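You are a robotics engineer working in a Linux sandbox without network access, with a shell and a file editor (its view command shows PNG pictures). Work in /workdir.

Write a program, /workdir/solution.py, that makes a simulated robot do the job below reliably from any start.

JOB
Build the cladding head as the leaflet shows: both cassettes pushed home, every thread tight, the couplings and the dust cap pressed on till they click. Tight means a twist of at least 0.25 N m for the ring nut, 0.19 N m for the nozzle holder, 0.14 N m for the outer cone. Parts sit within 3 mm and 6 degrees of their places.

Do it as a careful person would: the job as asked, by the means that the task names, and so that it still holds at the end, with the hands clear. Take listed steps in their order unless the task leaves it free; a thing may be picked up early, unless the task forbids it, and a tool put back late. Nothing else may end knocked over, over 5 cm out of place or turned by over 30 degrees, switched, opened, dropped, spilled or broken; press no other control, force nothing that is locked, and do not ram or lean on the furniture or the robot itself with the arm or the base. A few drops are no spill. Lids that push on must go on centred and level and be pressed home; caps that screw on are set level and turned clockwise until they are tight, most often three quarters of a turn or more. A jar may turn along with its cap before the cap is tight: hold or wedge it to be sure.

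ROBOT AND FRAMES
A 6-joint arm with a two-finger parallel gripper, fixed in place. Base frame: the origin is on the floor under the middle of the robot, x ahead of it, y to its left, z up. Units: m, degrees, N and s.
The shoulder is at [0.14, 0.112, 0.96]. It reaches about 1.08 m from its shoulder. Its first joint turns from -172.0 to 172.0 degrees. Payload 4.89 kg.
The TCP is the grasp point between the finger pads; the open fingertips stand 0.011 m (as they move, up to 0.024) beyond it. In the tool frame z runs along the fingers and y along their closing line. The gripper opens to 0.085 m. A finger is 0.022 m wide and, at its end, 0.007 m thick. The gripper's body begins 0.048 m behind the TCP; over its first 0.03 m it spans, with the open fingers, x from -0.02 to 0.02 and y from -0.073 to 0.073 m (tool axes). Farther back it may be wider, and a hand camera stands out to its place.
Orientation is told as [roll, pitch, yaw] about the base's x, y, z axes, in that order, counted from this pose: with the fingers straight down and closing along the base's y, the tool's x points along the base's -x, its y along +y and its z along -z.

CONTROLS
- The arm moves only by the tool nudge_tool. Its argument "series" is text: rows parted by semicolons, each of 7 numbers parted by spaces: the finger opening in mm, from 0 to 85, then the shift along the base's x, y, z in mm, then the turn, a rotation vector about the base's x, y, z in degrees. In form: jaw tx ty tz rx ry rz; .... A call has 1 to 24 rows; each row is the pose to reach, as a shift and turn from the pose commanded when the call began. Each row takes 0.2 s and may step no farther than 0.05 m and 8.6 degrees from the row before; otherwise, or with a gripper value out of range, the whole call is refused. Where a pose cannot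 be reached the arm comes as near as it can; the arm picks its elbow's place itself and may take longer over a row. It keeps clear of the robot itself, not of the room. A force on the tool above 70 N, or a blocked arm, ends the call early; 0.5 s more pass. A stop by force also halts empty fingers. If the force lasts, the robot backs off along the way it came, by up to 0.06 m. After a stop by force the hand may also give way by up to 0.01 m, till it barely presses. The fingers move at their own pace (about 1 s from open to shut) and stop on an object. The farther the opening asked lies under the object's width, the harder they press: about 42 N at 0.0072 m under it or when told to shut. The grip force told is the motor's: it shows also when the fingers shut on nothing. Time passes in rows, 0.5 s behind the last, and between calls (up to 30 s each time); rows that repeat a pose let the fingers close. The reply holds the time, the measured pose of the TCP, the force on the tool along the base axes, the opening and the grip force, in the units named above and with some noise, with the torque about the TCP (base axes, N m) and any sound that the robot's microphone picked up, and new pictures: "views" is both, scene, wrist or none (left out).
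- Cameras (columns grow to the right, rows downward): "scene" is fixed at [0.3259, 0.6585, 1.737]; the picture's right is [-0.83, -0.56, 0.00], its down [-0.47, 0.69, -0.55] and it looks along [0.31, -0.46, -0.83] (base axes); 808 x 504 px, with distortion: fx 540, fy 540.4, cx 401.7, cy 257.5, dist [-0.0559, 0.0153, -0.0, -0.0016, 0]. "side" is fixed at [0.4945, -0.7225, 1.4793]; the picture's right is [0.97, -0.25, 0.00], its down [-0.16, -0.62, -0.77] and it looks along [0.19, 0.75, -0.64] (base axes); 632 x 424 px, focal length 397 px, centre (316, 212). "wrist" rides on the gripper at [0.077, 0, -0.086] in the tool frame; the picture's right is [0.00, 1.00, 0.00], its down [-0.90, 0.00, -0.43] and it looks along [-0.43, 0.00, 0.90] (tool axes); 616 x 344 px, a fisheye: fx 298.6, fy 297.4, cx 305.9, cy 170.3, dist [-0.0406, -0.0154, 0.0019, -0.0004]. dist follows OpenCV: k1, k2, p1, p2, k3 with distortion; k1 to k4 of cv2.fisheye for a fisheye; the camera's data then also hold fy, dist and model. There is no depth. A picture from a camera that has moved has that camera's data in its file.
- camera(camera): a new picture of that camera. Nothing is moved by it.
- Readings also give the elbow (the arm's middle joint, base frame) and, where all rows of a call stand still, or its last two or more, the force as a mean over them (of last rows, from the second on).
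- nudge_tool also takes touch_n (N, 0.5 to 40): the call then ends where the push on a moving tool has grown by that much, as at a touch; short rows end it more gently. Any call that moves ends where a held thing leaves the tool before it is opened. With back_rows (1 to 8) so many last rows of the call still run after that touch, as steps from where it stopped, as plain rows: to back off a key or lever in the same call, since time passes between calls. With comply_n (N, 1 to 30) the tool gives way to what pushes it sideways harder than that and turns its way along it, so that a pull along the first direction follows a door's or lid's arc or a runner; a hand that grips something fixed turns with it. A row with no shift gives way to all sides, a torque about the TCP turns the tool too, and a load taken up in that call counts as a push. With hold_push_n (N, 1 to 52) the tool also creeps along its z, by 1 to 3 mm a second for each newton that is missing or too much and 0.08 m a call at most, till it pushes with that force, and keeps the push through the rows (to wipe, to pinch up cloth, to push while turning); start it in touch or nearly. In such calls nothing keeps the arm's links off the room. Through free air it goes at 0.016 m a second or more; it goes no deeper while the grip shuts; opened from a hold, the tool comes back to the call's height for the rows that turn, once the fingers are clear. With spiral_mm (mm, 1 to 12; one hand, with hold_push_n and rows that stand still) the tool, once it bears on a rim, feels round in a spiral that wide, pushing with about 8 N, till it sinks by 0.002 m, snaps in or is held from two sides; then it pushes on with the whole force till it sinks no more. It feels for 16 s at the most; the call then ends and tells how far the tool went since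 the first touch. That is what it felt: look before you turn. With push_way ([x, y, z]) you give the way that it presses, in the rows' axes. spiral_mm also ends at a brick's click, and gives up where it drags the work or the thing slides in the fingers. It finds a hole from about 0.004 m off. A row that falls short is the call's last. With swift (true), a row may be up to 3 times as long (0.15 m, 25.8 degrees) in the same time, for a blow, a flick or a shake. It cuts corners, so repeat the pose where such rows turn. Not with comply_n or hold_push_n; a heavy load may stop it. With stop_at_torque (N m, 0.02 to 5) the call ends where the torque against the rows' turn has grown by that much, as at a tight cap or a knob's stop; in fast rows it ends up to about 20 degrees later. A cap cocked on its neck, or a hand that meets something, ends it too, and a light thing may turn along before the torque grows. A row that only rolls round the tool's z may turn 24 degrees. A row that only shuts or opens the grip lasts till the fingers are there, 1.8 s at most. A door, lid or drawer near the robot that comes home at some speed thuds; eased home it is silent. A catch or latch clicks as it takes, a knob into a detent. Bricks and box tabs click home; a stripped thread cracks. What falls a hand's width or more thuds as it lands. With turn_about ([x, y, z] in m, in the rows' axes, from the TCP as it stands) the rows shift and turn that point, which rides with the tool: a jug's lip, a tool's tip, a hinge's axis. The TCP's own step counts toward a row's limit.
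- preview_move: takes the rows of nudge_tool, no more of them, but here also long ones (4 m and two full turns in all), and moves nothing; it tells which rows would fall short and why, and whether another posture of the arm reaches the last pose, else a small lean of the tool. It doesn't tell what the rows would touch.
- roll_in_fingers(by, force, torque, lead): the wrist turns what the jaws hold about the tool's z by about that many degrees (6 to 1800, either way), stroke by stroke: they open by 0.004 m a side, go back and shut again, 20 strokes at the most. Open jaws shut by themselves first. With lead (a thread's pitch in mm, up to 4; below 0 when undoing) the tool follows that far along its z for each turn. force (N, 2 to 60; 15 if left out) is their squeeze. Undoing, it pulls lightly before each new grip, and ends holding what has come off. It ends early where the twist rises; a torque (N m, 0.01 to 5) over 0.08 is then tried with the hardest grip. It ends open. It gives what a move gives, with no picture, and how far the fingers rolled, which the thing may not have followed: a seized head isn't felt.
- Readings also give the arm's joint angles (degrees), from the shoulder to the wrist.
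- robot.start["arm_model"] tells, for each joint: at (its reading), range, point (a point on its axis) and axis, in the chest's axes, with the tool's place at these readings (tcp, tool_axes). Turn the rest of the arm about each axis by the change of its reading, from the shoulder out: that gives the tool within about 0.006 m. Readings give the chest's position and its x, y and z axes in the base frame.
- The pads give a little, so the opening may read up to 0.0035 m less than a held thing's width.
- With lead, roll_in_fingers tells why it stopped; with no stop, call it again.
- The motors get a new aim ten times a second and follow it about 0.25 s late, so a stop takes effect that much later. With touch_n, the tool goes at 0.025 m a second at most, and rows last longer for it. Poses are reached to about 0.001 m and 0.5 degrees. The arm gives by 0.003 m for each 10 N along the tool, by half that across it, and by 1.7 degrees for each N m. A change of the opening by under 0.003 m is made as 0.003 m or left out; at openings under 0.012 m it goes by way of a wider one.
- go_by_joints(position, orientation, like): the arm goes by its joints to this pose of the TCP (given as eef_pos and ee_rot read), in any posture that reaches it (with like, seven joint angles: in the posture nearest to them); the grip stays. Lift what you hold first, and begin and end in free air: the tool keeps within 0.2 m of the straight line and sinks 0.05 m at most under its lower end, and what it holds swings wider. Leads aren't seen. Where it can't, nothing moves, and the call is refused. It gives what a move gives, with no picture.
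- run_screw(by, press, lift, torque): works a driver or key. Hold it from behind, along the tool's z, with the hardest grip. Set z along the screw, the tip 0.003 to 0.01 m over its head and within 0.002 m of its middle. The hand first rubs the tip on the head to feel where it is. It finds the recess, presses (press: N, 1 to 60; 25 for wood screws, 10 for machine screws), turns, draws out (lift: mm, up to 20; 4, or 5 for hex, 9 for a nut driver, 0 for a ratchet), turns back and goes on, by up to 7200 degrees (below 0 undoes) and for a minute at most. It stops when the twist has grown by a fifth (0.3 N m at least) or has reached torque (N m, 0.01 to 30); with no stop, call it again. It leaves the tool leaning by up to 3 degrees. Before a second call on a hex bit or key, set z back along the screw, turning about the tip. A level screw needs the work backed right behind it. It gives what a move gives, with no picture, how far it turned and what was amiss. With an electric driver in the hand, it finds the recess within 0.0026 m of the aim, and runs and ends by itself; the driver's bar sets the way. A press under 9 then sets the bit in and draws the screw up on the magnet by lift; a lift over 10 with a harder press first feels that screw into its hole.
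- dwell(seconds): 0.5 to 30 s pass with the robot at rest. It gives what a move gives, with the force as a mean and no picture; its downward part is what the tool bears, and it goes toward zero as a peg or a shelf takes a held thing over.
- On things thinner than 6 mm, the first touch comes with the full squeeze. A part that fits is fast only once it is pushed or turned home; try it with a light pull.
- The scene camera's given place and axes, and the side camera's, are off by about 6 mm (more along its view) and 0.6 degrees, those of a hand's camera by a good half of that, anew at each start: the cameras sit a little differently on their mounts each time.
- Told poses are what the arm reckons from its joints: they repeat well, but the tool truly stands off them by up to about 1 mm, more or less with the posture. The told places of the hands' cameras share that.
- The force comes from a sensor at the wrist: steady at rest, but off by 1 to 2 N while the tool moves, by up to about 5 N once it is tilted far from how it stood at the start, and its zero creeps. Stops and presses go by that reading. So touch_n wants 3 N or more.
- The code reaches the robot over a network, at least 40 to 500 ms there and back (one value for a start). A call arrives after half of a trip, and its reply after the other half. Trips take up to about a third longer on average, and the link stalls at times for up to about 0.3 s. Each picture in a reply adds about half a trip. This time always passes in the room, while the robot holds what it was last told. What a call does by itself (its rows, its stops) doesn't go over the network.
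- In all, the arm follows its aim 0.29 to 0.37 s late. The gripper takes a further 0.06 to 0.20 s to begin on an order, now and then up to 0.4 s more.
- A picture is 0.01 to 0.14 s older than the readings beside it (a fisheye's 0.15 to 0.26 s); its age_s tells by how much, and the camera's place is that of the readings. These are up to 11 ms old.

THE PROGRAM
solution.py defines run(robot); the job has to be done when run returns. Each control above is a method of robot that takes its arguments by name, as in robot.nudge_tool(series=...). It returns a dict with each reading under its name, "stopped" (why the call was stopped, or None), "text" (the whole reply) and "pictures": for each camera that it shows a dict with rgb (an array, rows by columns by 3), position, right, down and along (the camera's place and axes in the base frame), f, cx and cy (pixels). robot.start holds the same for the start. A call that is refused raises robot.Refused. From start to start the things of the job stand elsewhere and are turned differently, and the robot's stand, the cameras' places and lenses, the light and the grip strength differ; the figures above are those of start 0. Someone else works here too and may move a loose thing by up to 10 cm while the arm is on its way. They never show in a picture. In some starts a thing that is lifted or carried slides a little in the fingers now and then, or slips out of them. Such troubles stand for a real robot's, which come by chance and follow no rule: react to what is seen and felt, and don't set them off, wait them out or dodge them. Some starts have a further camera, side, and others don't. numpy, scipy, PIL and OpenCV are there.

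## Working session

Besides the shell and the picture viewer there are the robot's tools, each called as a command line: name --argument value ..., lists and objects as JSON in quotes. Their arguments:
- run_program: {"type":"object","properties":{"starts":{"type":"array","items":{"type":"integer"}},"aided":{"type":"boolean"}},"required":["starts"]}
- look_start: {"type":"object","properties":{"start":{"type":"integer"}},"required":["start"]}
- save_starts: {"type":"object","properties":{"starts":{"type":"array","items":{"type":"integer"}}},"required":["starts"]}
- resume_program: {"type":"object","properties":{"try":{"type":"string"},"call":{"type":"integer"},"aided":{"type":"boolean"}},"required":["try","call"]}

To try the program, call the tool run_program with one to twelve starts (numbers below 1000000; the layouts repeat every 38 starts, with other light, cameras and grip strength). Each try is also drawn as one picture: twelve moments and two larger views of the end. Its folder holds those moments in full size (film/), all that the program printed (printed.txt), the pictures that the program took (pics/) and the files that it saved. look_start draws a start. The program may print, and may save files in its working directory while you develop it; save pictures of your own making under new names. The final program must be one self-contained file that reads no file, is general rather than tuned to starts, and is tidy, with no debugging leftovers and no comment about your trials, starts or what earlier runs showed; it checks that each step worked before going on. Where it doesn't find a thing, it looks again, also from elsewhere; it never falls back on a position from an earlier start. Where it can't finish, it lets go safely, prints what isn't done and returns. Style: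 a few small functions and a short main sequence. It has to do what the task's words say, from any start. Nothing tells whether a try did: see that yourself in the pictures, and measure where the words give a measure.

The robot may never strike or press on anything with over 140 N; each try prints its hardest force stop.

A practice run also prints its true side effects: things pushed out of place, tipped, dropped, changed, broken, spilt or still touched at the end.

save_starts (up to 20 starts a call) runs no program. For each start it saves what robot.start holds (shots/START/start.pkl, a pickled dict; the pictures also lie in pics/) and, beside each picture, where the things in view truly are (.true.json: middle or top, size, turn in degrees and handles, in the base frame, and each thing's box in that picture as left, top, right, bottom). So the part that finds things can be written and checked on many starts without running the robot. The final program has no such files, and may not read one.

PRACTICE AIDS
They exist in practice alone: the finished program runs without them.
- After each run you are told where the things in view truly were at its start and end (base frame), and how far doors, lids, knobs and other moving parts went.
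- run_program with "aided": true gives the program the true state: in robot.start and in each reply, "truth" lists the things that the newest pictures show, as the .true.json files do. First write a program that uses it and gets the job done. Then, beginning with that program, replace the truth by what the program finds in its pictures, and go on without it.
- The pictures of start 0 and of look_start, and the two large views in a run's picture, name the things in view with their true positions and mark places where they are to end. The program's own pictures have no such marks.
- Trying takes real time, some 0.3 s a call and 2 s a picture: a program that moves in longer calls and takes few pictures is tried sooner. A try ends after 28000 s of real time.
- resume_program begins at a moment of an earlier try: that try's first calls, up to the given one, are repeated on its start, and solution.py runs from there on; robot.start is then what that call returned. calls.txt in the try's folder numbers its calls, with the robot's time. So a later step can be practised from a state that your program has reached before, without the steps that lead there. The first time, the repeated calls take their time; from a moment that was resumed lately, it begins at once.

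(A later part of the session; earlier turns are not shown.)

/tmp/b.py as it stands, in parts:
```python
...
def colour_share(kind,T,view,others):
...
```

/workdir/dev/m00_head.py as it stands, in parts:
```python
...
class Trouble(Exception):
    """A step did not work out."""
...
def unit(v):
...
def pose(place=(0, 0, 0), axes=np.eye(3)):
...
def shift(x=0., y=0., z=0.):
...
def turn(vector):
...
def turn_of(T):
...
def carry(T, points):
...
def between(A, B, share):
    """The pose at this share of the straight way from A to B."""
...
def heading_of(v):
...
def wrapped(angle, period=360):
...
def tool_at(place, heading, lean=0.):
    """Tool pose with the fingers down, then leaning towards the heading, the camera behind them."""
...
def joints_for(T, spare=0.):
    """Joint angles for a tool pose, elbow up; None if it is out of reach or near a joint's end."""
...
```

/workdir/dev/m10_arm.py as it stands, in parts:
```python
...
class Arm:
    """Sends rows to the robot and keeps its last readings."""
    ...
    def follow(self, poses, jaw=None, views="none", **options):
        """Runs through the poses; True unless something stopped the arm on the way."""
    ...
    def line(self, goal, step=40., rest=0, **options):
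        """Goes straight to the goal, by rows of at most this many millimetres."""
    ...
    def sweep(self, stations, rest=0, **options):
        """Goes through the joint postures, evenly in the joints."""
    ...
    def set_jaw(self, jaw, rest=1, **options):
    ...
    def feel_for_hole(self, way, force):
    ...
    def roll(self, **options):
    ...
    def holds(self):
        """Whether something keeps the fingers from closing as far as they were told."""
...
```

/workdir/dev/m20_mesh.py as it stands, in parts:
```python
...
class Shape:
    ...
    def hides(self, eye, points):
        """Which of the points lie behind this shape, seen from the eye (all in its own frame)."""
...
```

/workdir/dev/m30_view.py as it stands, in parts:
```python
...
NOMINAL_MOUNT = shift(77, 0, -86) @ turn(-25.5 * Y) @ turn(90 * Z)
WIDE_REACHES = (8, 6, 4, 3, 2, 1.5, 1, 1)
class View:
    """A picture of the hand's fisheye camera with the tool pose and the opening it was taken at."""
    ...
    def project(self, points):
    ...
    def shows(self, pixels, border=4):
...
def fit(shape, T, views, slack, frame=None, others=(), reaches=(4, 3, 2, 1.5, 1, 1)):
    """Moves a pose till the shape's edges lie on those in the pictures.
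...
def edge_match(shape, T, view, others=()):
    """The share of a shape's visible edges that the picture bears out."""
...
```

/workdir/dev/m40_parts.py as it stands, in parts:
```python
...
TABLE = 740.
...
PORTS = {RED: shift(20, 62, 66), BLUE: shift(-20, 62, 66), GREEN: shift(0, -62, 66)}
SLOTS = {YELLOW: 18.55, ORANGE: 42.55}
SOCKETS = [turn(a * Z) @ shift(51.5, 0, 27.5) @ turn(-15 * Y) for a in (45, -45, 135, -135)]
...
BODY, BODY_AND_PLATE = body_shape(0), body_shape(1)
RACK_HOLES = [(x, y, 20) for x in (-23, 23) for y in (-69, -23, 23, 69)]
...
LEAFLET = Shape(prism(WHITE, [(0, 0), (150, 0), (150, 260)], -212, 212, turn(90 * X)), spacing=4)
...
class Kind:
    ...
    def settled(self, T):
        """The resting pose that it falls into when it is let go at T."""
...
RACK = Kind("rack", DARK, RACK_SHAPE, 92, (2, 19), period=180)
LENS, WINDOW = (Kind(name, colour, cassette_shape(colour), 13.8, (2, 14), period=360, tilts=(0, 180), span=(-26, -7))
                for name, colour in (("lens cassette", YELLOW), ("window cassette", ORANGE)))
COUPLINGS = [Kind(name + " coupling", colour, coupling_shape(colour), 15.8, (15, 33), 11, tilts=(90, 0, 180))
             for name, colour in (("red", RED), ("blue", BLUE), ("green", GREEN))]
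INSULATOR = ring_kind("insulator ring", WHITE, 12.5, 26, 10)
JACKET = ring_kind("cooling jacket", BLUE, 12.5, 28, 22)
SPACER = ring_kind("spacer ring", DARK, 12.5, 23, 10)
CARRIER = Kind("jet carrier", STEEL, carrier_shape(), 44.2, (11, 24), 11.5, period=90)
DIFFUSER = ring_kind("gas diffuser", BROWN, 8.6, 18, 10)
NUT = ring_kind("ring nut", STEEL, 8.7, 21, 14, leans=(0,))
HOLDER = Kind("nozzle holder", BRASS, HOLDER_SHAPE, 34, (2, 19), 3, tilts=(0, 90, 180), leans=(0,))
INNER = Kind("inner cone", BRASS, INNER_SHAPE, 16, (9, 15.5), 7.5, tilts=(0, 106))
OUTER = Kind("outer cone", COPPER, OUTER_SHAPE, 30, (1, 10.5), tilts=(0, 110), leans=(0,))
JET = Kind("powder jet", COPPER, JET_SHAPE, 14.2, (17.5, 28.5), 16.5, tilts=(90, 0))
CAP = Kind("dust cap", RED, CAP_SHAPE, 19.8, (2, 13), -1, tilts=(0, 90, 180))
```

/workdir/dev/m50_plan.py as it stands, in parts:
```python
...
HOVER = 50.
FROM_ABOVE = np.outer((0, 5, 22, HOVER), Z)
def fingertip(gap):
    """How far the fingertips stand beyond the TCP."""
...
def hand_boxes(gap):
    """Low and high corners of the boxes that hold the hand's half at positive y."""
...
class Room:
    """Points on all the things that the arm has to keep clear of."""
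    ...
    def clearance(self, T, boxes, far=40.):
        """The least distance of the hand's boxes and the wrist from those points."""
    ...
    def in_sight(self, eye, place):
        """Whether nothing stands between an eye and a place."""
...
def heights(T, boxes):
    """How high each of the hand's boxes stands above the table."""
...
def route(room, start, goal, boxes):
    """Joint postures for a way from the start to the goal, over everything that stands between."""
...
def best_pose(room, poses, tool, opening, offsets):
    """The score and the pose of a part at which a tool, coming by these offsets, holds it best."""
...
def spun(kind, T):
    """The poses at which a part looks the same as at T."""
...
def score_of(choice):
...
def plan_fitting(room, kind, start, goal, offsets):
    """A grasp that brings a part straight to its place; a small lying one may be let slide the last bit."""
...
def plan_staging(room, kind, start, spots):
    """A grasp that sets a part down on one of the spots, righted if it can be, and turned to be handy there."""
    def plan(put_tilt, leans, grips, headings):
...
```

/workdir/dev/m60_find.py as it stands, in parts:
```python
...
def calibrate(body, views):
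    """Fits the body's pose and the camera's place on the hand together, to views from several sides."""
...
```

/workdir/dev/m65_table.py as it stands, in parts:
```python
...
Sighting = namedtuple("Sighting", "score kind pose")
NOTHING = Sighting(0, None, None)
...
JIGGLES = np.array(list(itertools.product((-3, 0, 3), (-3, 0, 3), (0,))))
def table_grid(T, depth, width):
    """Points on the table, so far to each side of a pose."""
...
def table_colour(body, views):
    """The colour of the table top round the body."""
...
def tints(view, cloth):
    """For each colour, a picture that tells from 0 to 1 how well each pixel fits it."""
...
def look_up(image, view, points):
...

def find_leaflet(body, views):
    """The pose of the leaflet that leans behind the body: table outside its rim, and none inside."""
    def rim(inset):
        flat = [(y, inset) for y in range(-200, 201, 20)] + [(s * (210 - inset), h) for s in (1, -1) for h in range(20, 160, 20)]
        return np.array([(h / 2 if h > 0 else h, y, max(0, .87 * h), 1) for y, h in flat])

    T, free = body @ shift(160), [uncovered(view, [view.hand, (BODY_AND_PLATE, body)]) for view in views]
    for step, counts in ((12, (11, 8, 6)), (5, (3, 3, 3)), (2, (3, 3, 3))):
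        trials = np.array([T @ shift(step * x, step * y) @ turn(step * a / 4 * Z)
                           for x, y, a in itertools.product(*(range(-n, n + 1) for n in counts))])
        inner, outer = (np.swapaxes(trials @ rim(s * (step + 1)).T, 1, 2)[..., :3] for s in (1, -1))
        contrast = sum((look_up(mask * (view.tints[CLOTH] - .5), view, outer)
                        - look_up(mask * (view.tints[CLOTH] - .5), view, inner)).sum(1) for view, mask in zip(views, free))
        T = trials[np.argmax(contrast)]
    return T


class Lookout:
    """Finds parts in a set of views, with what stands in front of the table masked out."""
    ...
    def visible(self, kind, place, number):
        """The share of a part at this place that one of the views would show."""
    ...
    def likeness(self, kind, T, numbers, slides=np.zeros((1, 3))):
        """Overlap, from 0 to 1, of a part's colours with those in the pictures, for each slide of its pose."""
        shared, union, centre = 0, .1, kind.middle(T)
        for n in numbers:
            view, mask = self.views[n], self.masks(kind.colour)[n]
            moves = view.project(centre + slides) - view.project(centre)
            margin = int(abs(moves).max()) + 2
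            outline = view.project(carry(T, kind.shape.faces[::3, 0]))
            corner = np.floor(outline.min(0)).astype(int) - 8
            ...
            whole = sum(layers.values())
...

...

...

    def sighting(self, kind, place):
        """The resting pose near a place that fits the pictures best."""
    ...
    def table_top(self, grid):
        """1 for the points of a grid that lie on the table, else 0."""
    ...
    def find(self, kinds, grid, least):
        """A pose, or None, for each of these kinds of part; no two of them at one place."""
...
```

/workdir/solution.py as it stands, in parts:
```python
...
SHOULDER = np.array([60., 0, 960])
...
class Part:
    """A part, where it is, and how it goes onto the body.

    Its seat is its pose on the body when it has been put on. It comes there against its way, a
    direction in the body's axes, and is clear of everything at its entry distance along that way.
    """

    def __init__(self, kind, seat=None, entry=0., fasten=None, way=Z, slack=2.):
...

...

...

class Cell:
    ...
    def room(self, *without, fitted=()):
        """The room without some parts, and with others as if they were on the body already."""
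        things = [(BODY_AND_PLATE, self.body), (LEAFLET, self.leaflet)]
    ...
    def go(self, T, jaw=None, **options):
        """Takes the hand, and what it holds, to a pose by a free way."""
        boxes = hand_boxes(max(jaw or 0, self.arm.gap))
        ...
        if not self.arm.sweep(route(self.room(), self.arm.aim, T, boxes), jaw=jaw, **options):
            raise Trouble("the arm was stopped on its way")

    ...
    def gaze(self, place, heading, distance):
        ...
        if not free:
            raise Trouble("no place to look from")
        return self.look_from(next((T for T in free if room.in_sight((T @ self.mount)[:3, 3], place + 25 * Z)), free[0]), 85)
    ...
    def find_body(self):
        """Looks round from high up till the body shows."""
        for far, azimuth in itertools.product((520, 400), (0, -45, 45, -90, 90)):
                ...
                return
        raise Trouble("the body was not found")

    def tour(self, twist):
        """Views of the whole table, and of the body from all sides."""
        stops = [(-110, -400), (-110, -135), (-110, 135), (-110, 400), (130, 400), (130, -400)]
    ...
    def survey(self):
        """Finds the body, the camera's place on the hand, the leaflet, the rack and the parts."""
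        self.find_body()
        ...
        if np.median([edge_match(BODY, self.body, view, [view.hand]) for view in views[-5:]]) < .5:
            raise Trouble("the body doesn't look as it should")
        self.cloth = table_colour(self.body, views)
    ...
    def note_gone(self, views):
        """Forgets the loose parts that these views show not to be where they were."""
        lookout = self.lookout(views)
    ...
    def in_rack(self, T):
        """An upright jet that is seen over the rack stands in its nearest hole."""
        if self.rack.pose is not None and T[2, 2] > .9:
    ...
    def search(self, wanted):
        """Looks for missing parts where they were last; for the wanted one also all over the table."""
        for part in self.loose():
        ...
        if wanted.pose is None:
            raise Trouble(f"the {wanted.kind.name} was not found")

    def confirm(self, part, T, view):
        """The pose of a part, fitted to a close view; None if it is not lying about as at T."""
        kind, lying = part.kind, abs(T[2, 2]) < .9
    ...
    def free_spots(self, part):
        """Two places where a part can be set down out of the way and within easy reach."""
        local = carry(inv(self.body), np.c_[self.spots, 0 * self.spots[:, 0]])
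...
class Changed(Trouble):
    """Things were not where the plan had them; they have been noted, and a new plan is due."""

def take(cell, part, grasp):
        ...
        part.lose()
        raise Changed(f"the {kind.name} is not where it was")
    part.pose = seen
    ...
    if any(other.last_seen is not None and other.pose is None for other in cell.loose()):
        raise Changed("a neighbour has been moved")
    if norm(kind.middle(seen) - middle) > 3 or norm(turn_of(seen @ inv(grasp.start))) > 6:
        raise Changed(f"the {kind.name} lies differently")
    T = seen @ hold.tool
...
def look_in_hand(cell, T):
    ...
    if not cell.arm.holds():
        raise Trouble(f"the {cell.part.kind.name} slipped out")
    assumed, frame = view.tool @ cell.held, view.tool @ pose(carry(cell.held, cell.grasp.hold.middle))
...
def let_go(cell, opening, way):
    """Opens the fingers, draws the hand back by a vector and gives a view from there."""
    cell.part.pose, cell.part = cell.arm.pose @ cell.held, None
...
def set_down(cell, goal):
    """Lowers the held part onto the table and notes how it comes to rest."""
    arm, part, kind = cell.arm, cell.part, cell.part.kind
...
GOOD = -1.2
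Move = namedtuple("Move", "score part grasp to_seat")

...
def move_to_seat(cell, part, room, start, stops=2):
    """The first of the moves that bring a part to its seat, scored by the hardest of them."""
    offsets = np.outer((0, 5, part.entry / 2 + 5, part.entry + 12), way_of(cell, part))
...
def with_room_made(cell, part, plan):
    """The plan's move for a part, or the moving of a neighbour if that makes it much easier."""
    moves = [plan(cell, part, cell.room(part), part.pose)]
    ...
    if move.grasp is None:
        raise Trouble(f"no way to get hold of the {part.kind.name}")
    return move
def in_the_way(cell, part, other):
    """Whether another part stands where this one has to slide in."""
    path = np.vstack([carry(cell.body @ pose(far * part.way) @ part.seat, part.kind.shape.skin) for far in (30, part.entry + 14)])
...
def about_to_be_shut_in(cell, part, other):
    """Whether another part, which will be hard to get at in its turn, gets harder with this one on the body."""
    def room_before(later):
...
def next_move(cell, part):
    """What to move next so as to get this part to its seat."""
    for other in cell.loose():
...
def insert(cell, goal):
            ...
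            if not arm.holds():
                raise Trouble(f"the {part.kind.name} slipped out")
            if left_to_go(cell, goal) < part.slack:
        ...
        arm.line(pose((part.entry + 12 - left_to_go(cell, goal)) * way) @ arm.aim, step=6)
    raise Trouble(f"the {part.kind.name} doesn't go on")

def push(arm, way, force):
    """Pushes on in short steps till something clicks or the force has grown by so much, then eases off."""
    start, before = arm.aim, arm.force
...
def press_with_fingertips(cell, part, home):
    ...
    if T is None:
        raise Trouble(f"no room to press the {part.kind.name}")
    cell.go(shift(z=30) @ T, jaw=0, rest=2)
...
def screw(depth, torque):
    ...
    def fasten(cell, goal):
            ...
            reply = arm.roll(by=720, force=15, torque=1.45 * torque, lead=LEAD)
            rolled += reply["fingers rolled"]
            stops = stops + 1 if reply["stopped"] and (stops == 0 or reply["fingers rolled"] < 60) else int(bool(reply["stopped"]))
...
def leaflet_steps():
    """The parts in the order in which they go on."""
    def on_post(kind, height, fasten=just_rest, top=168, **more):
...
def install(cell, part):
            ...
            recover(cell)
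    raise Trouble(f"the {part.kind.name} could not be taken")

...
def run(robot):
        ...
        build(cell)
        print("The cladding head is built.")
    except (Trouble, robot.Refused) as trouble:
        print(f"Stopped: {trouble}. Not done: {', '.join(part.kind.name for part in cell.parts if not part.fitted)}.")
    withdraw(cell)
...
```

```bash
cd /workdir/dev; cat > m70_cell.py <<'EOF'


# ---------------------------------------------------------------- the cell

class Part:
    """A part, where it is, and how it goes onto the body.

    It is brought to its seat, a pose on the body, against its way, a direction in the body's axes.
    At its entry distance along that way it is clear of everything. Fastening takes it on by its
    depth, till it clicks or takes its torque.
    """

    def __init__(self, kind, seat=None, entry=0., way=Z, slack=2., depth=0., torque=0., clicks=False):
        self.kind, self.seat, self.entry, self.way, self.slack = kind, seat, entry, way, slack
        self.depth, self.torque, self.clicks = depth, torque, clicks
        self.stand_off = max(entry + 12, 48 if kind is JET else 32)
        self.pose = self.last_seen = self.outlook = None
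        self.on_body, self.fitted, self.moves = False, False, 0

    def thing(self):
        return self.kind.shape, self.pose

    def lose(self, near=None):
        self.last_seen = self.kind.middle(self.pose) if near is None else near
        self.pose, self.on_body = None, False


class Cell:
    """The arm, the part that it holds, and what it knows of the things round it."""

    def __init__(self, robot, parts):
        self.arm, self.parts, self.rack = Arm(robot), parts, Part(RACK)
        self.mount, self.body, self.leaflet, self.cloth, self.spots = NOMINAL_MOUNT, None, None, None, None
        self.part = self.grasp = self.held = None

    def loose(self):
        return [part for part in self.parts if not part.on_body and part is not self.part]

    def way(self, part):
        return self.body[:3, :3] @ part.way

    def home(self, part):
        return self.body @ pose(-part.depth * part.way) @ part.seat

    def room(self, *without, fitted=()):
        """The room without some parts, and with others as if they were on the body already."""
        things = [(BODY_AND_PLATE, self.body), (LEAFLET, self.leaflet)]
        things += [(part.kind.shape, self.home(part)) if part in fitted else part.thing()
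                   for part in (self.rack, *self.parts) if part not in (self.part, *without)]
        return Room(np.vstack([carry(T, shape.skin) for shape, T in things if T is not None]))

    def go(self, T, jaw=None, **options):
        """Takes the hand, and what it holds, to a pose by a free way."""
        boxes = hand_boxes(max(jaw or 0, self.arm.gap))
        if self.part:
            skin = carry(self.held, self.part.kind.shape.skin)
            skin[:, 1] = abs(skin[:, 1])
            boxes = np.r_[boxes, [[skin.min(0), skin.max(0)]]]
        if not self.arm.sweep(route(self.room(), self.arm.aim, T, boxes), jaw=jaw, **options):
            slipped = self.part and not self.arm.holds()
            raise Trouble(f"the {self.part.kind.name} slipped out" if slipped else "the arm was stopped on its way")

    def view(self):
        view = View(self.arm.reply["pictures"]["wrist"], self.arm.pose, self.arm.gap, self.mount)
        view.tints = None if self.cloth is None else tints(view, self.cloth)
        return view

    def look_from(self, T, jaw=None):
        self.go(T, jaw, rest=3, views="wrist")
        return self.view()

    def gaze(self, place, heading, distance, lean=0):
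        """A view of a place from about this heading, distance and lean of the hand."""
        room, boxes, choices = self.room(), hand_boxes(85), []
        headings = [heading + a for a in (0, 30, -30, 60, -60, 100, -100, 140, -140)] + [heading_of(place - SHOULDER)]
        for farther, leaning, towards in itertools.product((0, 60, 130), (0, 15, 30), headings):
            T = tool_at(place, towards, leaning) @ pose(-carry(NOMINAL_MOUNT, (distance + farther) * Z))
            choices.append((farther / 2 + 1.5 * abs(leaning - lean) + abs(wrapped(towards - heading)) / 2, T))
        free = [T for _, T in sorted(choices, key=lambda choice: choice[0])
                if joints_for(T, 3) is not None and heights(T, boxes).min() > 70 and room.clearance(T, boxes) > 25]
        if not free:
            raise Trouble("no place to look from")
        open_views = (T for T in free if room.in_sight((T @ self.mount)[:3, 3], place + 15 * Z))
        return self.look_from(next(open_views, free[0]), 85)

    def lookout(self, views, known=(), subject=None):
        """Masks the fixed things and the known parts; with a subject, only those that hide some of it."""
        screens = [(BODY, self.body), (LEAFLET, self.leaflet)]
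        screens += [part.thing() for part in self.parts if part.on_body or part in known]
        if subject is not None:
            screens = [(shape, T) for shape, T in screens
                       if any(shape.hides(carry(inv(T), view.eye), carry(inv(T), subject)).any() for view in views)]
        greys = [(BODY_AND_PLATE, self.body)] + [self.rack.thing()] * (self.rack.pose is not None)
        return Lookout(views, screens, greys)

    # finding things

    def find_body(self):
        """Looks round from high up till the body shows."""
        for far, azimuth in itertools.product((520, 400), (0, -45, 45, -90, 90)):
            T = tool_at(SHOULDER + far * turn(azimuth * Z)[:3, 0] + 230 * Z, azimuth, 12)
            self.arm.sweep([joints_for(self.arm.aim, -8), joints_for(T)], jaw=85, rest=3, views="wrist")
            self.body = find_body(self.view())
            if self.body is not None:
                self.leaflet = self.body @ shift(50)
                return
        raise Trouble("the body was not found")

    def tour(self, twist):
        """Views of the whole table, and of the body from all sides."""
        stops = [(-110, -400), (-110, -135), (-110, 135), (-110, 400), (130, 400), (130, -400)]
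        views = [self.gaze(carry(self.body, (x, y, 0)), heading_of(self.body[:3, 0]) + twist, 375) for x, y in stops]
        height = 270 if any(part.fitted for part in self.parts if part.kind is HOLDER) else 215
        poses = [self.body @ turn((heading + twist / 3) * Z) @ tool_at((-20, 0, height), 0)
                 for heading in range(-130, 131, 65)]
        return views + [self.look_from(T) for T in poses if joints_for(T) is not None]

    def survey(self):
        """Finds the body, the camera's place on the hand, the leaflet, the rack and the parts."""
        self.find_body()
        views = self.tour(0)
        seen = [T for T in map(find_body, views[-5:]) if T is not None] or [self.body]
        rough = pose(np.mean(seen, 0)[:3, 3], between(seen[0], seen[-1], .5)[:3, :3])
        self.body, self.mount = calibrate(rough, views)
        if np.median([edge_match(BODY, self.body, view, [view.hand]) for view in views[-5:]]) < .5:
            raise Trouble("the body doesn't look as it should")
        self.cloth = table_colour(self.body, views)
        for view in views:
            view.tints = tints(view, self.cloth)
        self.leaflet = find_leaflet(self.body, views)
        grid = table_grid(self.body, 340, 660)
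        inland = cv2.erode(self.lookout(views).table_top(grid), np.ones((49, 49)))
        self.spots = grid[::10, ::10][inland[::10, ::10] > 0, :2]
        self.take_stock(views, grid, .4)

    def take_stock(self, views, grid, least):
        """Brings the places of the rack and of the loose parts up to date with these views of a grid."""
        before, self.rack.pose = self.rack.pose, None
        rack, = self.lookout(views).find([RACK], grid, .4 if before is None else .65)
        self.rack.pose = before if rack is None else rack
        self.note_gone(views)
        missing = [part for part in self.loose() if part.pose is None]
        if missing:
            lookout = self.lookout(views, [part for part in self.loose() if part not in missing])
            for part, T in zip(missing, lookout.find([part.kind for part in missing], grid, least)):
                part.pose = self.in_rack(T) if part.kind is JET and T is not None else T
                part.last_seen = part.last_seen if T is None else None

    def note_gone(self, views):
        """Forgets the loose parts that these views show not to be where they were."""
        lookout = self.lookout(views)
        for part in (part for part in self.loose() if part.pose is not None):
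            middle = part.kind.middle(part.pose)
            numbers = [n for n, view in enumerate(views)
                       if norm(view.eye - middle) < 400 and lookout.visible(part.kind, middle, n) > .9]
            if numbers and lookout.likeness(part.kind, part.pose, numbers, JIGGLES).max() < .2:
                room = self.room(part)
                if any(room.in_sight(views[n].eye, middle) for n in numbers):
                    part.lose()

    def in_rack(self, T):
        """An upright jet that is seen over the rack stands in its nearest hole."""
        if self.rack.pose is not None and T[2, 2] > .9:
            hole = min(carry(self.rack.pose, RACK_HOLES), key=lambda p: norm((p - T[:3, 3])[:2]))
            if norm((hole - T[:3, 3])[:2]) < 20:
                return pose(hole - 15.5 * Z)
        return T

    def search(self, wanted):
        """Looks for missing parts where they were last; for the wanted one also all over the table."""
        for part in self.loose():
            if part.pose is None and part.last_seen is not None:
                place, part.last_seen = part.last_seen * (1, 1, 0) + TABLE * Z, None
                views = [self.gaze(place, heading_of(place - SHOULDER) + twist, 300) for twist in (-70, 0, 70)]
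                self.take_stock(views, table_grid(pose(place), 240, 240), .45)
        for twist, least in ((40, .45), (-40, .35)):
            if wanted.pose is None:
                self.take_stock(self.tour(twist), table_grid(self.body, 400, 700), least)
        if wanted.pose is None:
            raise Trouble(f"the {wanted.kind.name} was not found")

    def confirm(self, part, T, view):
        """The pose of a part, fitted to a close view; None if it is not lying about as at T."""
        kind, lying = part.kind, abs(T[2, 2]) < .9
        lookout = self.lookout([view], subject=carry(T, kind.shape.skin[::9]))
        slack, middle, fits = np.array([3, 3, 0, 0, 0, 5 * bool(kind.period or lying)]), pose(kind.middle(T)), []
        for guess in [T] + [middle @ turn(180 * Z) @ inv(middle) @ T] * int(lying):
            seen = fit(kind.shape, guess, [view], slack, others=[view.hand], reaches=WIDE_REACHES)
            fits.append((edge_match(kind.shape, seen, view, [view.hand]), lookout.likeness(kind, seen, [0])[0], seen))
        match, likeness, seen = fits[-1] if sum(fits[-1][:2]) > sum(fits[0][:2]) + .08 else fits[0]
        return seen if match > .35 and likeness > .3 and match + likeness > .9 else None

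    def sighting_on_body(self, part, home, view):
        """The pose along a part's way to its home that a view bears out best."""
        kind, way, best = part.kind, self.way(part), NOTHING
        others = [view.hand, (BODY, self.body), *(other.thing() for other in self.parts if other.fitted)]
        for far in np.arange(0, part.depth + part.entry, 5):
            guess = pose(far * way) @ home
            frame = pose(kind.middle(guess), Rotation.align_vectors([way], [Z])[0].as_matrix())
            seen = fit(kind.shape, guess, [view], np.array([.3, .3, 3, .5, .5, .5]), frame, others, WIDE_REACHES[2:])
            score = edge_match(kind.shape, seen, view, others) + colour_share(kind, seen, view, others) / 2
            if score > best.score + .08:
                best = Sighting(score, kind, pose(way * ((seen - home)[:3, 3] @ way)) @ home)
        return best

    def free_spots(self, part):
        """Two places where a part can be set down out of the way and within easy reach."""
        points, radius = np.c_[self.spots, 0 * self.spots[:, 0] + TABLE + 15], part.kind.shape.radius
        x, y, _ = carry(inv(self.body), points).T
        free = self.room(part).tree.query(points)[0]
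        free = np.minimum(free, np.hypot(x, y) - 110)
        if not all(other.fitted for other in self.parts if other.kind in (LENS, WINDOW)):
            free = np.minimum(free, np.hypot(y, (x + 130).clip(max=0)) - 40)
        merit = free.clip(max=90 + radius) - abs(norm(self.spots - SHOULDER[:2], axis=1) - 620) / 8 - abs(y) / 30
        merit[free < radius + 20] = -np.inf
        first = self.spots[np.argmax(merit)]
        return [first, self.spots[np.argmax(merit - 100 * (norm(self.spots - first, axis=1) < 120))]]
EOF
python3 - <<'EOF'
s=open('/workdir/dev/m65_table.py').read()
s=s.replace('''def find_leaflet(''','''def colour_share(kind, T, view, others):
    """How well the picture has a part's colour where the part would show between the other things."""
    points = carry(T, kind.shape.skin[::1 + len(kind.shape.skin) // 300])
    points = points[view.shows(view.project(points))]
    for shape, place in [(kind.shape, T), *others]:
        points = points[~shape.hides(carry(inv(place), view.eye), carry(inv(place), points))]
    return look_up(view.tints[kind.colour], view, points[None]).sum() / (len(points) + 1) if len(points) else 0


def find_leaflet(''')
open('/workdir/dev/m65_table.py','w').write(s)
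EOF
cat > m80_job.py <<'EOF'


# ---------------------------------------------------------------- picking up and setting down

class Changed(Trouble):
    """Things were not where the plan had them; they have been noted, and a new plan is due."""


def close_in(cell, part, grasp):
    """Looks at a part once more from close by; gives the grasp corrected by what was seen."""
    kind = part.kind
    hover, middle = shift(z=HOVER) @ grasp.start @ grasp.hold.tool, kind.middle(grasp.start)
    if cell.room(part).in_sight((hover @ cell.mount)[:3, 3], middle):
        view = cell.look_from(hover, grasp.opening)
    else:
        view = cell.gaze(middle, heading_of(middle - SHOULDER), 190)
    seen = cell.confirm(part, grasp.start, view)
    if seen is None:
        part.lose()
        raise Changed(f"the {kind.name} is not where it was")
    part.pose = seen
    cell.note_gone([view])
    if any(other.last_seen is not None for other in cell.loose()):
        raise Changed("a neighbour has been moved")
    if norm(kind.middle(seen) - middle) > 3 or norm(turn_of(seen @ inv(grasp.start))) > 6:
        raise Changed(f"the {kind.name} lies differently")
    return grasp._replace(start=seen)


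def grip(cell, part, grasp):
    """Comes down on a part and closes the fingers on it."""
    arm, hold = cell.arm, grasp.hold
    T = grasp.start @ hold.tool
    hover = shift(z=HOVER) @ T
    if norm(arm.aim[:3, 3] - hover[:3, 3]) > 5 or norm(turn_of(arm.aim @ inv(hover))) > 7:
        cell.go(hover, grasp.opening)
    arm.line(shift(z=20) @ T, step=15, rest=2, jaw=grasp.opening)
    arm.line(T, step=4, rest=2, touch_n=6)
    if arm.pose[2, 3] - T[2, 3] < 2.5:
        arm.set_jaw(hold.width - (5 if part.kind is CAP else 8), rest=2)
    if not arm.holds() or abs(arm.gap - hold.width) > 2:
        arm.set_jaw(grasp.opening, rest=2)
        arm.line(hover, step=12)
        if not part.on_body:
            part.lose()
        raise Trouble(f"the {part.kind.name} was missed")
    cell.part, cell.grasp, cell.held = part, grasp, inv(arm.pose) @ grasp.start
    cell.held[1, 3] -= carry(cell.held, hold.middle)[1]


def take(cell, part, grasp):
    """Picks a part up from the table."""
    grip(cell, part, close_in(cell, part, grasp))
    arm, T = cell.arm, cell.grasp.start @ grasp.hold.tool
    if not (arm.line(shift(z=8) @ T, step=4) and arm.line(shift(z=HOVER) @ T, step=15) and arm.holds()):
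        raise Trouble(f"the {part.kind.name} did not come along")


def look_in_hand(cell, T):
    """Takes the held part to a pose and corrects its place in the hand if it has slid."""
    view = cell.look_from(T @ inv(cell.held))
    if not cell.arm.holds():
        raise Trouble(f"the {cell.part.kind.name} slipped out")
    assumed, frame = view.tool @ cell.held, view.tool @ pose(carry(cell.held, cell.grasp.hold.middle))
    seen = fit(cell.part.kind.shape, assumed, [view], np.array([2, .3, 2, .5, 3, .5]), frame, [view.hand], WIDE_REACHES)
    change = seen @ inv(assumed) @ frame
    slide, swing = (change - frame)[:3, 3], turn_of(inv(frame) @ change)
    # One picture tells little along its line of sight: there, the most nearly upright slide is taken.
    sight, weights = unit(frame[:3, 3] - view.eye), np.array([2, 2, .1])
    slide -= sight * (sight @ (weights * slide)) / (sight @ (weights * sight) + .2)
    slid = pose(slide * (norm(slide) > 1.2)) @ frame @ turn(swing * (norm(swing) > 6.5))
    cell.held = inv(view.tool) @ slid @ inv(frame) @ assumed


def let_go(cell, back):
    """Opens the fingers, draws the hand back by a vector and gives a view from there."""
    cell.part.pose, cell.part = cell.arm.pose @ cell.held, None
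    cell.arm.set_jaw(cell.grasp.hold.width + 7, rest=2)
    cell.arm.line(pose(back) @ cell.arm.aim, step=12, rest=3, views="wrist")
    return cell.view()


def set_down(cell, goal):
    """Lowers the held part onto the table and notes how it comes to rest."""
    arm, part = cell.arm, cell.part
    look_in_hand(cell, shift(z=HOVER) @ goal)
    part.on_body = False
    arm.line(shift(z=10) @ goal @ inv(cell.held), step=15, rest=2)
    arm.line(shift(z=-4) @ goal @ inv(cell.held), step=1.5, touch_n=3.5)
    view = let_go(cell, HOVER * Z)
    seen = cell.confirm(part, part.kind.settled(part.pose), view)
    if seen is None:
        part.lose()
    else:
        part.pose = seen


# ---------------------------------------------------------------- planning

GOOD = -1.2
Move = namedtuple("Move", "score part grasp to_seat")


def move_aside(cell, part, room, start):
    grasp = plan_staging(room, part.kind, start, cell.free_spots(part))
    return Move(score_of(grasp), part, grasp, False)


def move_to_seat(cell, part, room, start, stops=3):
    """The first of the moves that bring a part to its seat, scored by the hardest of them."""
    offsets = np.outer((0, 5, part.stand_off / 2, part.stand_off), cell.way(part))
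    grasp = plan_fitting(room, part.kind, start, cell.body @ part.seat, offsets)
    direct = Move(score_of(grasp), part, grasp, True)
    aside = move_aside(cell, part, room, start) if direct.score < GOOD and stops and part.moves < 6 else None
    if score_of(aside) > direct.score + .5:
        after = move_to_seat(cell, part, room, part.kind.settled(aside.grasp.goal), stops - 1)
        return max(direct, aside._replace(score=min(aside.score, after.score) - .5), key=score_of)
    return direct


def with_room_made(cell, part, plan):
    """The plan's move for a part, or the moving of a neighbour if that makes it much easier."""
    moves = [plan(cell, part, cell.room(part), part.pose)]
    ends = [part.kind.middle(part.pose), carry(cell.body, part.seat[:3, 3] + part.entry * part.way)]
    distances = {other: norm(other.kind.middle(other.pose) - ends, axis=1).min() - other.kind.shape.radius
                 for other in cell.loose() if other is not part and other.pose is not None and other.moves < 3}
    for other in sorted(distances, key=distances.get)[:5]:
        if max(map(score_of, moves)) < GOOD and distances[other] < 130:
            aside = move_aside(cell, other, cell.room(other), other.pose)
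            if aside.grasp:
                after = plan(cell, part, cell.room(part, other), part.pose)
                last_resort = -20 - distances[other] / 50
                moves.append(aside._replace(score=max(min(aside.score, after.score) - .6, last_resort)))
    move = max(moves, key=score_of)
    if move.grasp is None:
        raise Trouble(f"no way to get hold of the {part.kind.name}")
    return move


def in_the_way(cell, part, other):
    """Whether another part stands where this one has to slide in."""
    path = [carry(cell.body @ pose(far * part.way) @ part.seat, part.kind.shape.skin) for far in (30, part.stand_off)]
    return cKDTree(np.vstack(path)).query(carry(other.pose, other.kind.shape.skin))[0].min() < 5


def about_to_be_shut_in(cell, part, other):
    """Whether another part, which will be hard to get at in its turn, gets harder with this one on the body."""
    def room_before(later):
        return cell.room(other, fitted=cell.parts[:cell.parts.index(later)])

    if other.moves > 1 or norm(carry(inv(cell.body), other.kind.middle(other.pose))[:2]) > 190:
        return False
    if other.outlook is None or other.outlook[0] is not other.pose:
        other.outlook = other.pose, move_to_seat(cell, other, room_before(other), other.pose).score
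    if other.outlook[1] > GOOD:
        return False
    now, later = (move_aside(cell, other, room, other.pose).score
                  for room in (cell.room(other), room_before(cell.parts[cell.parts.index(part) + 1])))
    return now > max(later, other.outlook[1]) + .4


def next_move(cell, part):
    """What to move next so as to get this part to its seat."""
    for other in cell.loose():
        if other is not part and other.pose is not None:
            if in_the_way(cell, part, other) or about_to_be_shut_in(cell, part, other):
                return with_room_made(cell, other, move_aside)
    return with_room_made(cell, part, move_to_seat)


def sort_jets(cell):
    """Gives the standing jets to the sockets that come first, which are the harder ones to reach."""
    jets = [part for part in cell.loose() if part.kind is JET and part.pose is not None]
    for jet, T in zip(jets, sorted((jet.pose for jet in jets), key=lambda T: T[2, 2] < .9)):
        jet.pose = T


# ---------------------------------------------------------------- putting parts on

LEAD = 1.5
PLACE_TOLERANCE = 3.


def left_to_go(cell):
    return (cell.arm.pose @ cell.held - cell.grasp.goal)[:3, 3] @ cell.way(cell.part)


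def line_up(cell, twist=0):
    """Brings the held part to just before its opening."""
    part, way, goal = cell.part, cell.way(cell.part), cell.grasp.goal @ turn(twist * Z)
    look_in_hand(cell, pose(part.stand_off * way) @ goal)
    cell.arm.line(pose(part.entry * way) @ goal @ inv(cell.held), step=8, rest=2)


def insert(cell):
    """Slides the held part to its seat, feeling for the opening where it catches."""
    arm, part, way = cell.arm, cell.part, cell.way(cell.part)
    for twist in (2, -2, 0):
        for feeling in (False, True) * 3:
            if not arm.holds():
                raise Trouble(f"the {part.kind.name} slipped out")
            if left_to_go(cell) < part.slack:
                return
            if feeling:
                arm.feel_for_hole(-way, 9)
            else:
                arm.line(pose(-(left_to_go(cell) + 2.5) * way) @ arm.aim, step=2 + part.entry / 60, touch_n=4)
        arm.line(pose((part.stand_off - left_to_go(cell)) * way) @ arm.aim, step=6)
        line_up(cell, twist * (part.kind is CARRIER))
    raise Trouble(f"the {part.kind.name} doesn't go on")


def push(arm, way, force):
    """Pushes on in short steps till something clicks or the force has grown by so much, then eases off."""
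    start, before = arm.aim, arm.force
    for _ in range(int(force / 2)):
        if arm.clicked or (before - arm.force) @ way > force:
            break
        arm.line(pose(1.5 * way) @ arm.aim, rest=1)
    arm.line(pose(way * ((arm.pose - start)[:3, 3] @ way)) @ start, rest=1)


def screw_down(cell):
    """Turns the held part till it twice running takes well over its torque."""
    arm, part, grasp = cell.arm, cell.part, cell.grasp
    sunk, stops = max(0., -left_to_go(cell) - 1), 0
    while stops < 2 and sunk < part.depth + 5 * LEAD:
        torque = part.torque * (1.45 if sunk < part.depth + 2 * LEAD else 1.2)
        reply = arm.roll(by=720, force=15, torque=torque, lead=LEAD)
        sunk += LEAD * reply["fingers rolled"] / 360
        stops = stops * (reply["fingers rolled"] < 60) + 1 if reply["stopped"] else 0
        place = shift(z=-min(sunk, part.depth)) @ grasp.goal
        arm.line(place @ inv(cell.held), jaw=grasp.hold.width + 14, rest=3)
    return stops == 2


def press_till_click(cell, part, home):
    """Presses a part down with shut fingers, in ever wider little circles if it is cocked."""
    arm, room, choices = cell.arm, cell.room(part), []
    for lean in (0, 10, 20):
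        tool = tool_at((0, 0, part.kind.shape.skin[:, 2].max()), 0, lean) @ shift(z=-fingertip(0))
        score, place = best_pose(room, spun(part.kind, home), tool, 0, FROM_ABOVE)
        choices += [] if score is None else [(score - lean / 30, place @ tool)]
    if not choices:
        raise Trouble(f"no room to press the {part.kind.name}")
    T = max(choices, key=lambda choice: choice[0])[1]
    cell.go(shift(z=35) @ T, jaw=0, rest=2)
    arm.line(shift(z=16) @ T, rest=2)
    touched = not arm.line(shift(z=-4) @ T, step=2, touch_n=4)
    for radius, force in ((0, 24), (1, 26), (2, 28), (2, 34), (3, 40)):
        if touched and not arm.clicked and arm.pose[2, 3] - T[2, 3] > -1.5:
            middle = shift(z=arm.pose[2, 3] - T[2, 3]) @ T
            circle = [pose(radius * turn(angle * Z)[:3, 0]) @ middle for angle in range(0, 361, 30)]
            arm.follow(circle + [middle], hold_push_n=force, push_way=[0, 0, -1])
    height = arm.pose[2, 3] - T[2, 3]
    arm.line(shift(z=40) @ T, step=15)
    return arm.clicked or (touched and abs(height) < 1.2)


def look_at_seat(cell, part, home, view=None):
    """Notes where a part stands on its way home, from more sides if in doubt; gives how far it has to go."""
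    best, middle = NOTHING, part.kind.middle(home)
    inward = heading_of((cell.body[:3, 3] - middle) * (1, 1, 0) + 5 * cell.body[:3, 0])
    for twist in (None, 0, 70, -70)[view is None:]:
        view = view if twist is None else cell.gaze(middle, inward + twist, 190, lean=15)
        best = max(best, cell.sighting_on_body(part, home, view), key=lambda sighting: sighting.score)
        if best.score > .8 and (best.pose - home)[:3, 3] @ cell.way(part) < PLACE_TOLERANCE:
            break
    if best.score < .7:
        part.lose(middle)
        return np.inf
    part.pose, part.on_body = best.pose, True
    return (best.pose - home)[:3, 3] @ cell.way(part)


def fasten(cell):
    """Makes the held part fast at its seat, lets go of it and checks it."""
    arm, part, way = cell.arm, cell.part, cell.way(cell.part)
    home = pose(cell.home(part)[:3, 3], cell.grasp.goal[:3, :3])
    fast = screw_down(cell) if part.torque else True
    if part.kind in (LENS, WINDOW, CAP):
        push(arm, -way, 14)
    view, part.on_body = let_go(cell, max(part.stand_off, 40) * way), True
    if part.clicks:
        fast = arm.clicked or press_till_click(cell, part, home)
    if not (part.clicks and fast):
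        fast &= look_at_seat(cell, part, home, view) < PLACE_TOLERANCE and not part.clicks
    if not fast:
        raise Trouble(f"the {part.kind.name} is not home")
    part.pose, part.fitted = home, True


def grip_again(cell, part):
    """Takes hold of a part that is on the body but not home, and works it further on."""
    move = move_to_seat(cell, part, cell.room(part), part.pose, stops=0)
    if move.grasp is None:
        raise Trouble(f"no way to get hold of the {part.kind.name}")
    grip(cell, part, move.grasp._replace(goal=pose(move.grasp.goal[:3, 3], move.grasp.start[:3, :3])))
    cell.arm.feel_for_hole(-cell.way(part), 9)


def recover(cell):
    """Leaves the hand empty and clear: puts back what it holds, or notes where that has gone."""
    arm, part = cell.arm, cell.part
    if part and arm.holds():
        with suppress(Trouble):
            move = move_aside(cell, part, cell.room(), cell.grasp.start) if part.on_body else None
            set_down(cell, move.grasp.goal if move and move.grasp else cell.grasp.start)
    if cell.part:
        place, home = part.kind.middle(arm.pose @ cell.held), pose(cell.home(part)[:3, 3], cell.grasp.goal[:3, :3])
        if arm.holds():
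            raise Trouble(f"no place to set the {part.kind.name} down")
        cell.part = None
        part.lose(place)
        arm.set_jaw(cell.grasp.hold.width + 7)
        if norm(np.cross(place - part.kind.middle(home), cell.way(part))) < 15:
            look_at_seat(cell, part, home)


# ---------------------------------------------------------------- the job

def leaflet_steps():
    """The parts in the order in which they go on."""
    def on_post(kind, height, top=168, **more):
        return Part(kind, shift(z=height), top + 4 - height, **more)

    return [*(Part(kind, shift(-38, 0, SLOTS[kind.colour]), 64, -X) for kind in (LENS, WINDOW)),
            *(Part(kind, PORTS[kind.colour] @ shift(z=-9.5), 14, slack=3, depth=4.5, clicks=True) for kind in COUPLINGS),
            on_post(INSULATOR, 66),
            on_post(JACKET, 76),
            on_post(SPACER, 98),
            on_post(CARRIER, 107.4),
            on_post(DIFFUSER, 131.7),
            on_post(NUT, 150.5, depth=8.8, torque=.25),
            on_post(HOLDER, 162, slack=1.5, depth=4.5, torque=.19),
            on_post(INNER, 177.4, top=186),
            on_post(OUTER, 182.5, top=216, depth=4.5, torque=.14),
            *(Part(JET, shift(z=107.4) @ socket @ shift(z=-15), 19, socket[:3, 2]) for socket in SOCKETS),
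            on_post(CAP, 207.2, top=216, slack=4, clicks=True)]


def advance(cell, part):
    """Makes one move towards having a part on the body: puts it on, or first moves it or another aside."""
    cell.arm.clicked = False
    if part.on_body:
        grip_again(cell, part)
    else:
        cell.search(part)
        sort_jets(cell)
        move = next_move(cell, part)
        take(cell, move.part, move.grasp)
        if not move.to_seat:
            move.part.moves += 1
            return set_down(cell, move.grasp.goal)
        cell.arm.clicked = False
        line_up(cell)
    insert(cell)
    fasten(cell)


def install(cell, part):
    """Gets one part onto the body, trying again after what goes wrong."""
    failures = 0
    for _ in range(30):
        try:
            advance(cell, part)
        except Trouble as trouble:
            failures += not isinstance(trouble, Changed)
            if failures > 7:
                raise
            recover(cell)
        if part.fitted:
            return
    raise Trouble(f"the {part.kind.name} could not be taken")


def build(cell):
    cell.survey()
    for part in cell.parts:
        install(cell, part)


def withdraw(cell):
    recover(cell)
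    if cell.body is not None:
        cell.go(cell.body @ tool_at((-200, 0, 330), 0), jaw=85, rest=2)


def run(robot):
    cell = Cell(robot, leaflet_steps())
    try:
        build(cell)
        print("The cladding head is built.")
    except (Trouble, robot.Refused) as trouble:
        print(f"Stopped: {trouble}. Not done: {', '.join(part.kind.name for part in cell.parts if not part.fitted)}.")
    with suppress(Trouble, robot.Refused):
        withdraw(cell)
EOF
```

```text
(no output)
```

```bash
cd /workdir; ls -la dev dev/old; wc -l dev/m*.py; cat dev/mkf.sh dev/mkd.sh dev/mkx.sh
```

```text
dev:
total 232
drwxr-xr-x 3 agent agent  4096 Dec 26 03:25 .
drwxr-xr-x 8 agent agent  4096 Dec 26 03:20 ..
-rw-r--r-- 1 agent agent   256 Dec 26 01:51 M0.npy
-rw-r--r-- 1 agent agent  3052 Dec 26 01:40 ba0.py
-rw-r--r-- 1 agent agent  3949 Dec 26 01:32 base0.py
-rw-r--r-- 1 agent agent  6278 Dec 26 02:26 bodies.pkl
-rw-r--r-- 1 agent agent  2714 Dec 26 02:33 cal.pkl
-rw-r--r-- 1 agent agent   485 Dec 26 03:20 e1.py
-rw-r--r-- 1 agent agent  4139 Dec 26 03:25 m00_head.py
-rw-r--r-- 1 agent agent  3687 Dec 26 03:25 m10_arm.py
-rw-r--r-- 1 agent agent  4746 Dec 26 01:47 m20_mesh.py
-rw-r--r-- 1 agent agent  5797 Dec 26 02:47 m30_view.py
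-rw-r--r-- 1 agent agent  7247 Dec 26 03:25 m40_parts.py
-rw-r--r-- 1 agent agent 11230 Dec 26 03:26 m50_plan.py
-rw-r--r-- 1 agent agent  2520 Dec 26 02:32 m60_find.py
-rw-r--r-- 1 agent agent 12945 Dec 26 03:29 m65_table.py
-rw-r--r-- 1 agent agent 12422 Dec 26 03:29 m70_cell.py
-rw-r--r-- 1 agent agent 17682 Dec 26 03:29 m80_job.py
-rwxr-xr-x 1 agent agent   160 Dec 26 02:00 mk.sh
-rwxr-xr-x 1 agent agent   329 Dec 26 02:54 mkd.sh
-rwxr-xr-x 1 agent agent   124 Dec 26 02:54 mkf.sh
-rwxr-xr-x 1 agent agent   284 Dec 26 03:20 mkx.sh
-rw-r--r-- 1 agent agent  3112 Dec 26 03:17 off.py
drwxr-xr-x 2 agent agent  4096 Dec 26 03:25 old
-rw-r--r-- 1 agent agent   394 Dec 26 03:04 sheet.py
-rw-r--r-- 1 agent agent  2541 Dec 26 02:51 sim.py
-rw-r--r-- 1 agent agent  3227 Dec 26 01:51 tools.py
-rw-r--r-- 1 agent agent   331 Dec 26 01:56 truth.py
-rw-r--r-- 1 agent agent  2137 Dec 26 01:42 x1.py
-rw-r--r-- 1 agent agent  1557 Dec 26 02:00 x2.py
-rw-r--r-- 1 agent agent  2946 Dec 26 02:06 x3.py
-rw-r--r-- 1 agent agent  3135 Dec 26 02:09 x4.py
-rw-r--r-- 1 agent agent   830 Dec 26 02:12 x5.py
-rw-r--r-- 1 agent agent   682 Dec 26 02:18 x6.py
-rw-r--r-- 1 agent agent  3114 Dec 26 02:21 x7.py
-rw-r--r-- 1 agent agent  1169 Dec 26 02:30 x8.py
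-rw-r--r-- 1 agent agent  6815 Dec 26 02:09 x_cell.py
-rw-r--r-- 1 agent agent  2518 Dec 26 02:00 x_common.py
-rw-r--r-- 1 agent agent  4017 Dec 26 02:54 x_debug.py
-rw-r--r-- 1 agent agent  3621 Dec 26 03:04 x_patches.py

dev/old:
total 104
drwxr-xr-x 2 agent agent  4096 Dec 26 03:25 .
drwxr-xr-x 3 agent agent  4096 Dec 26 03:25 ..
-rw-r--r-- 1 agent agent  4097 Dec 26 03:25 m00_head.py
-rw-r--r-- 1 agent agent  3691 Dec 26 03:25 m10_arm.py
-rw-r--r-- 1 agent agent  4746 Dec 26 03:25 m20_mesh.py
-rw-r--r-- 1 agent agent  5797 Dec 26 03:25 m30_view.py
-rw-r--r-- 1 agent agent  6736 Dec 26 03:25 m40_parts.py
-rw-r--r-- 1 agent agent 11181 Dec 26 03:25 m50_plan.py
-rw-r--r-- 1 agent agent  2520 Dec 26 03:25 m60_find.py
-rw-r--r-- 1 agent agent 12413 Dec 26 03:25 m65_table.py
-rw-r--r-- 1 agent agent 10843 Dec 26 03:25 m70_cell.py
-rw-r--r-- 1 agent agent 15067 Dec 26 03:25 m80_job.py
  131 dev/m00_head.py
   77 dev/m10_arm.py
  100 dev/m20_mesh.py
  116 dev/m30_view.py
  127 dev/m40_parts.py
  229 dev/m50_plan.py
   47 dev/m60_find.py
  219 dev/m65_table.py
  217 dev/m70_cell.py
  397 dev/m80_job.py
 1660 total
#!/bin/bash
cd /workdir/dev; cat m[0-9]*.py > ../solution.py; python3 -m py_compile ../solution.py && rm -rf ../__pycache__
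#!/bin/bash
# debug build; optional argument: state file to resume from
cd /workdir/dev; R=None; [ -n "$1" ] && R="\"$(realpath /workdir/$1)\""
(cat m[0-9]*.py; sed '/^exec(open/d' x_debug.py | sed "s#^RESUME = None#RESUME = $R#"; cat x_patches.py) > ../solution.py; python3 -m py_compile ../solution.py && rm -rf ../__pycache__
#!/bin/bash
# experiment build: state file, experiment file (defines exp(c))
cd /workdir/dev; ./mkd.sh $1; (cat $2; echo; echo "def build(c): G['c']=c; c.survey(); exp(c)"; echo "def withdraw(c): pass") >> ../solution.py; python3 -m py_compile ../solution.py && rm -rf ../__pycache__
```

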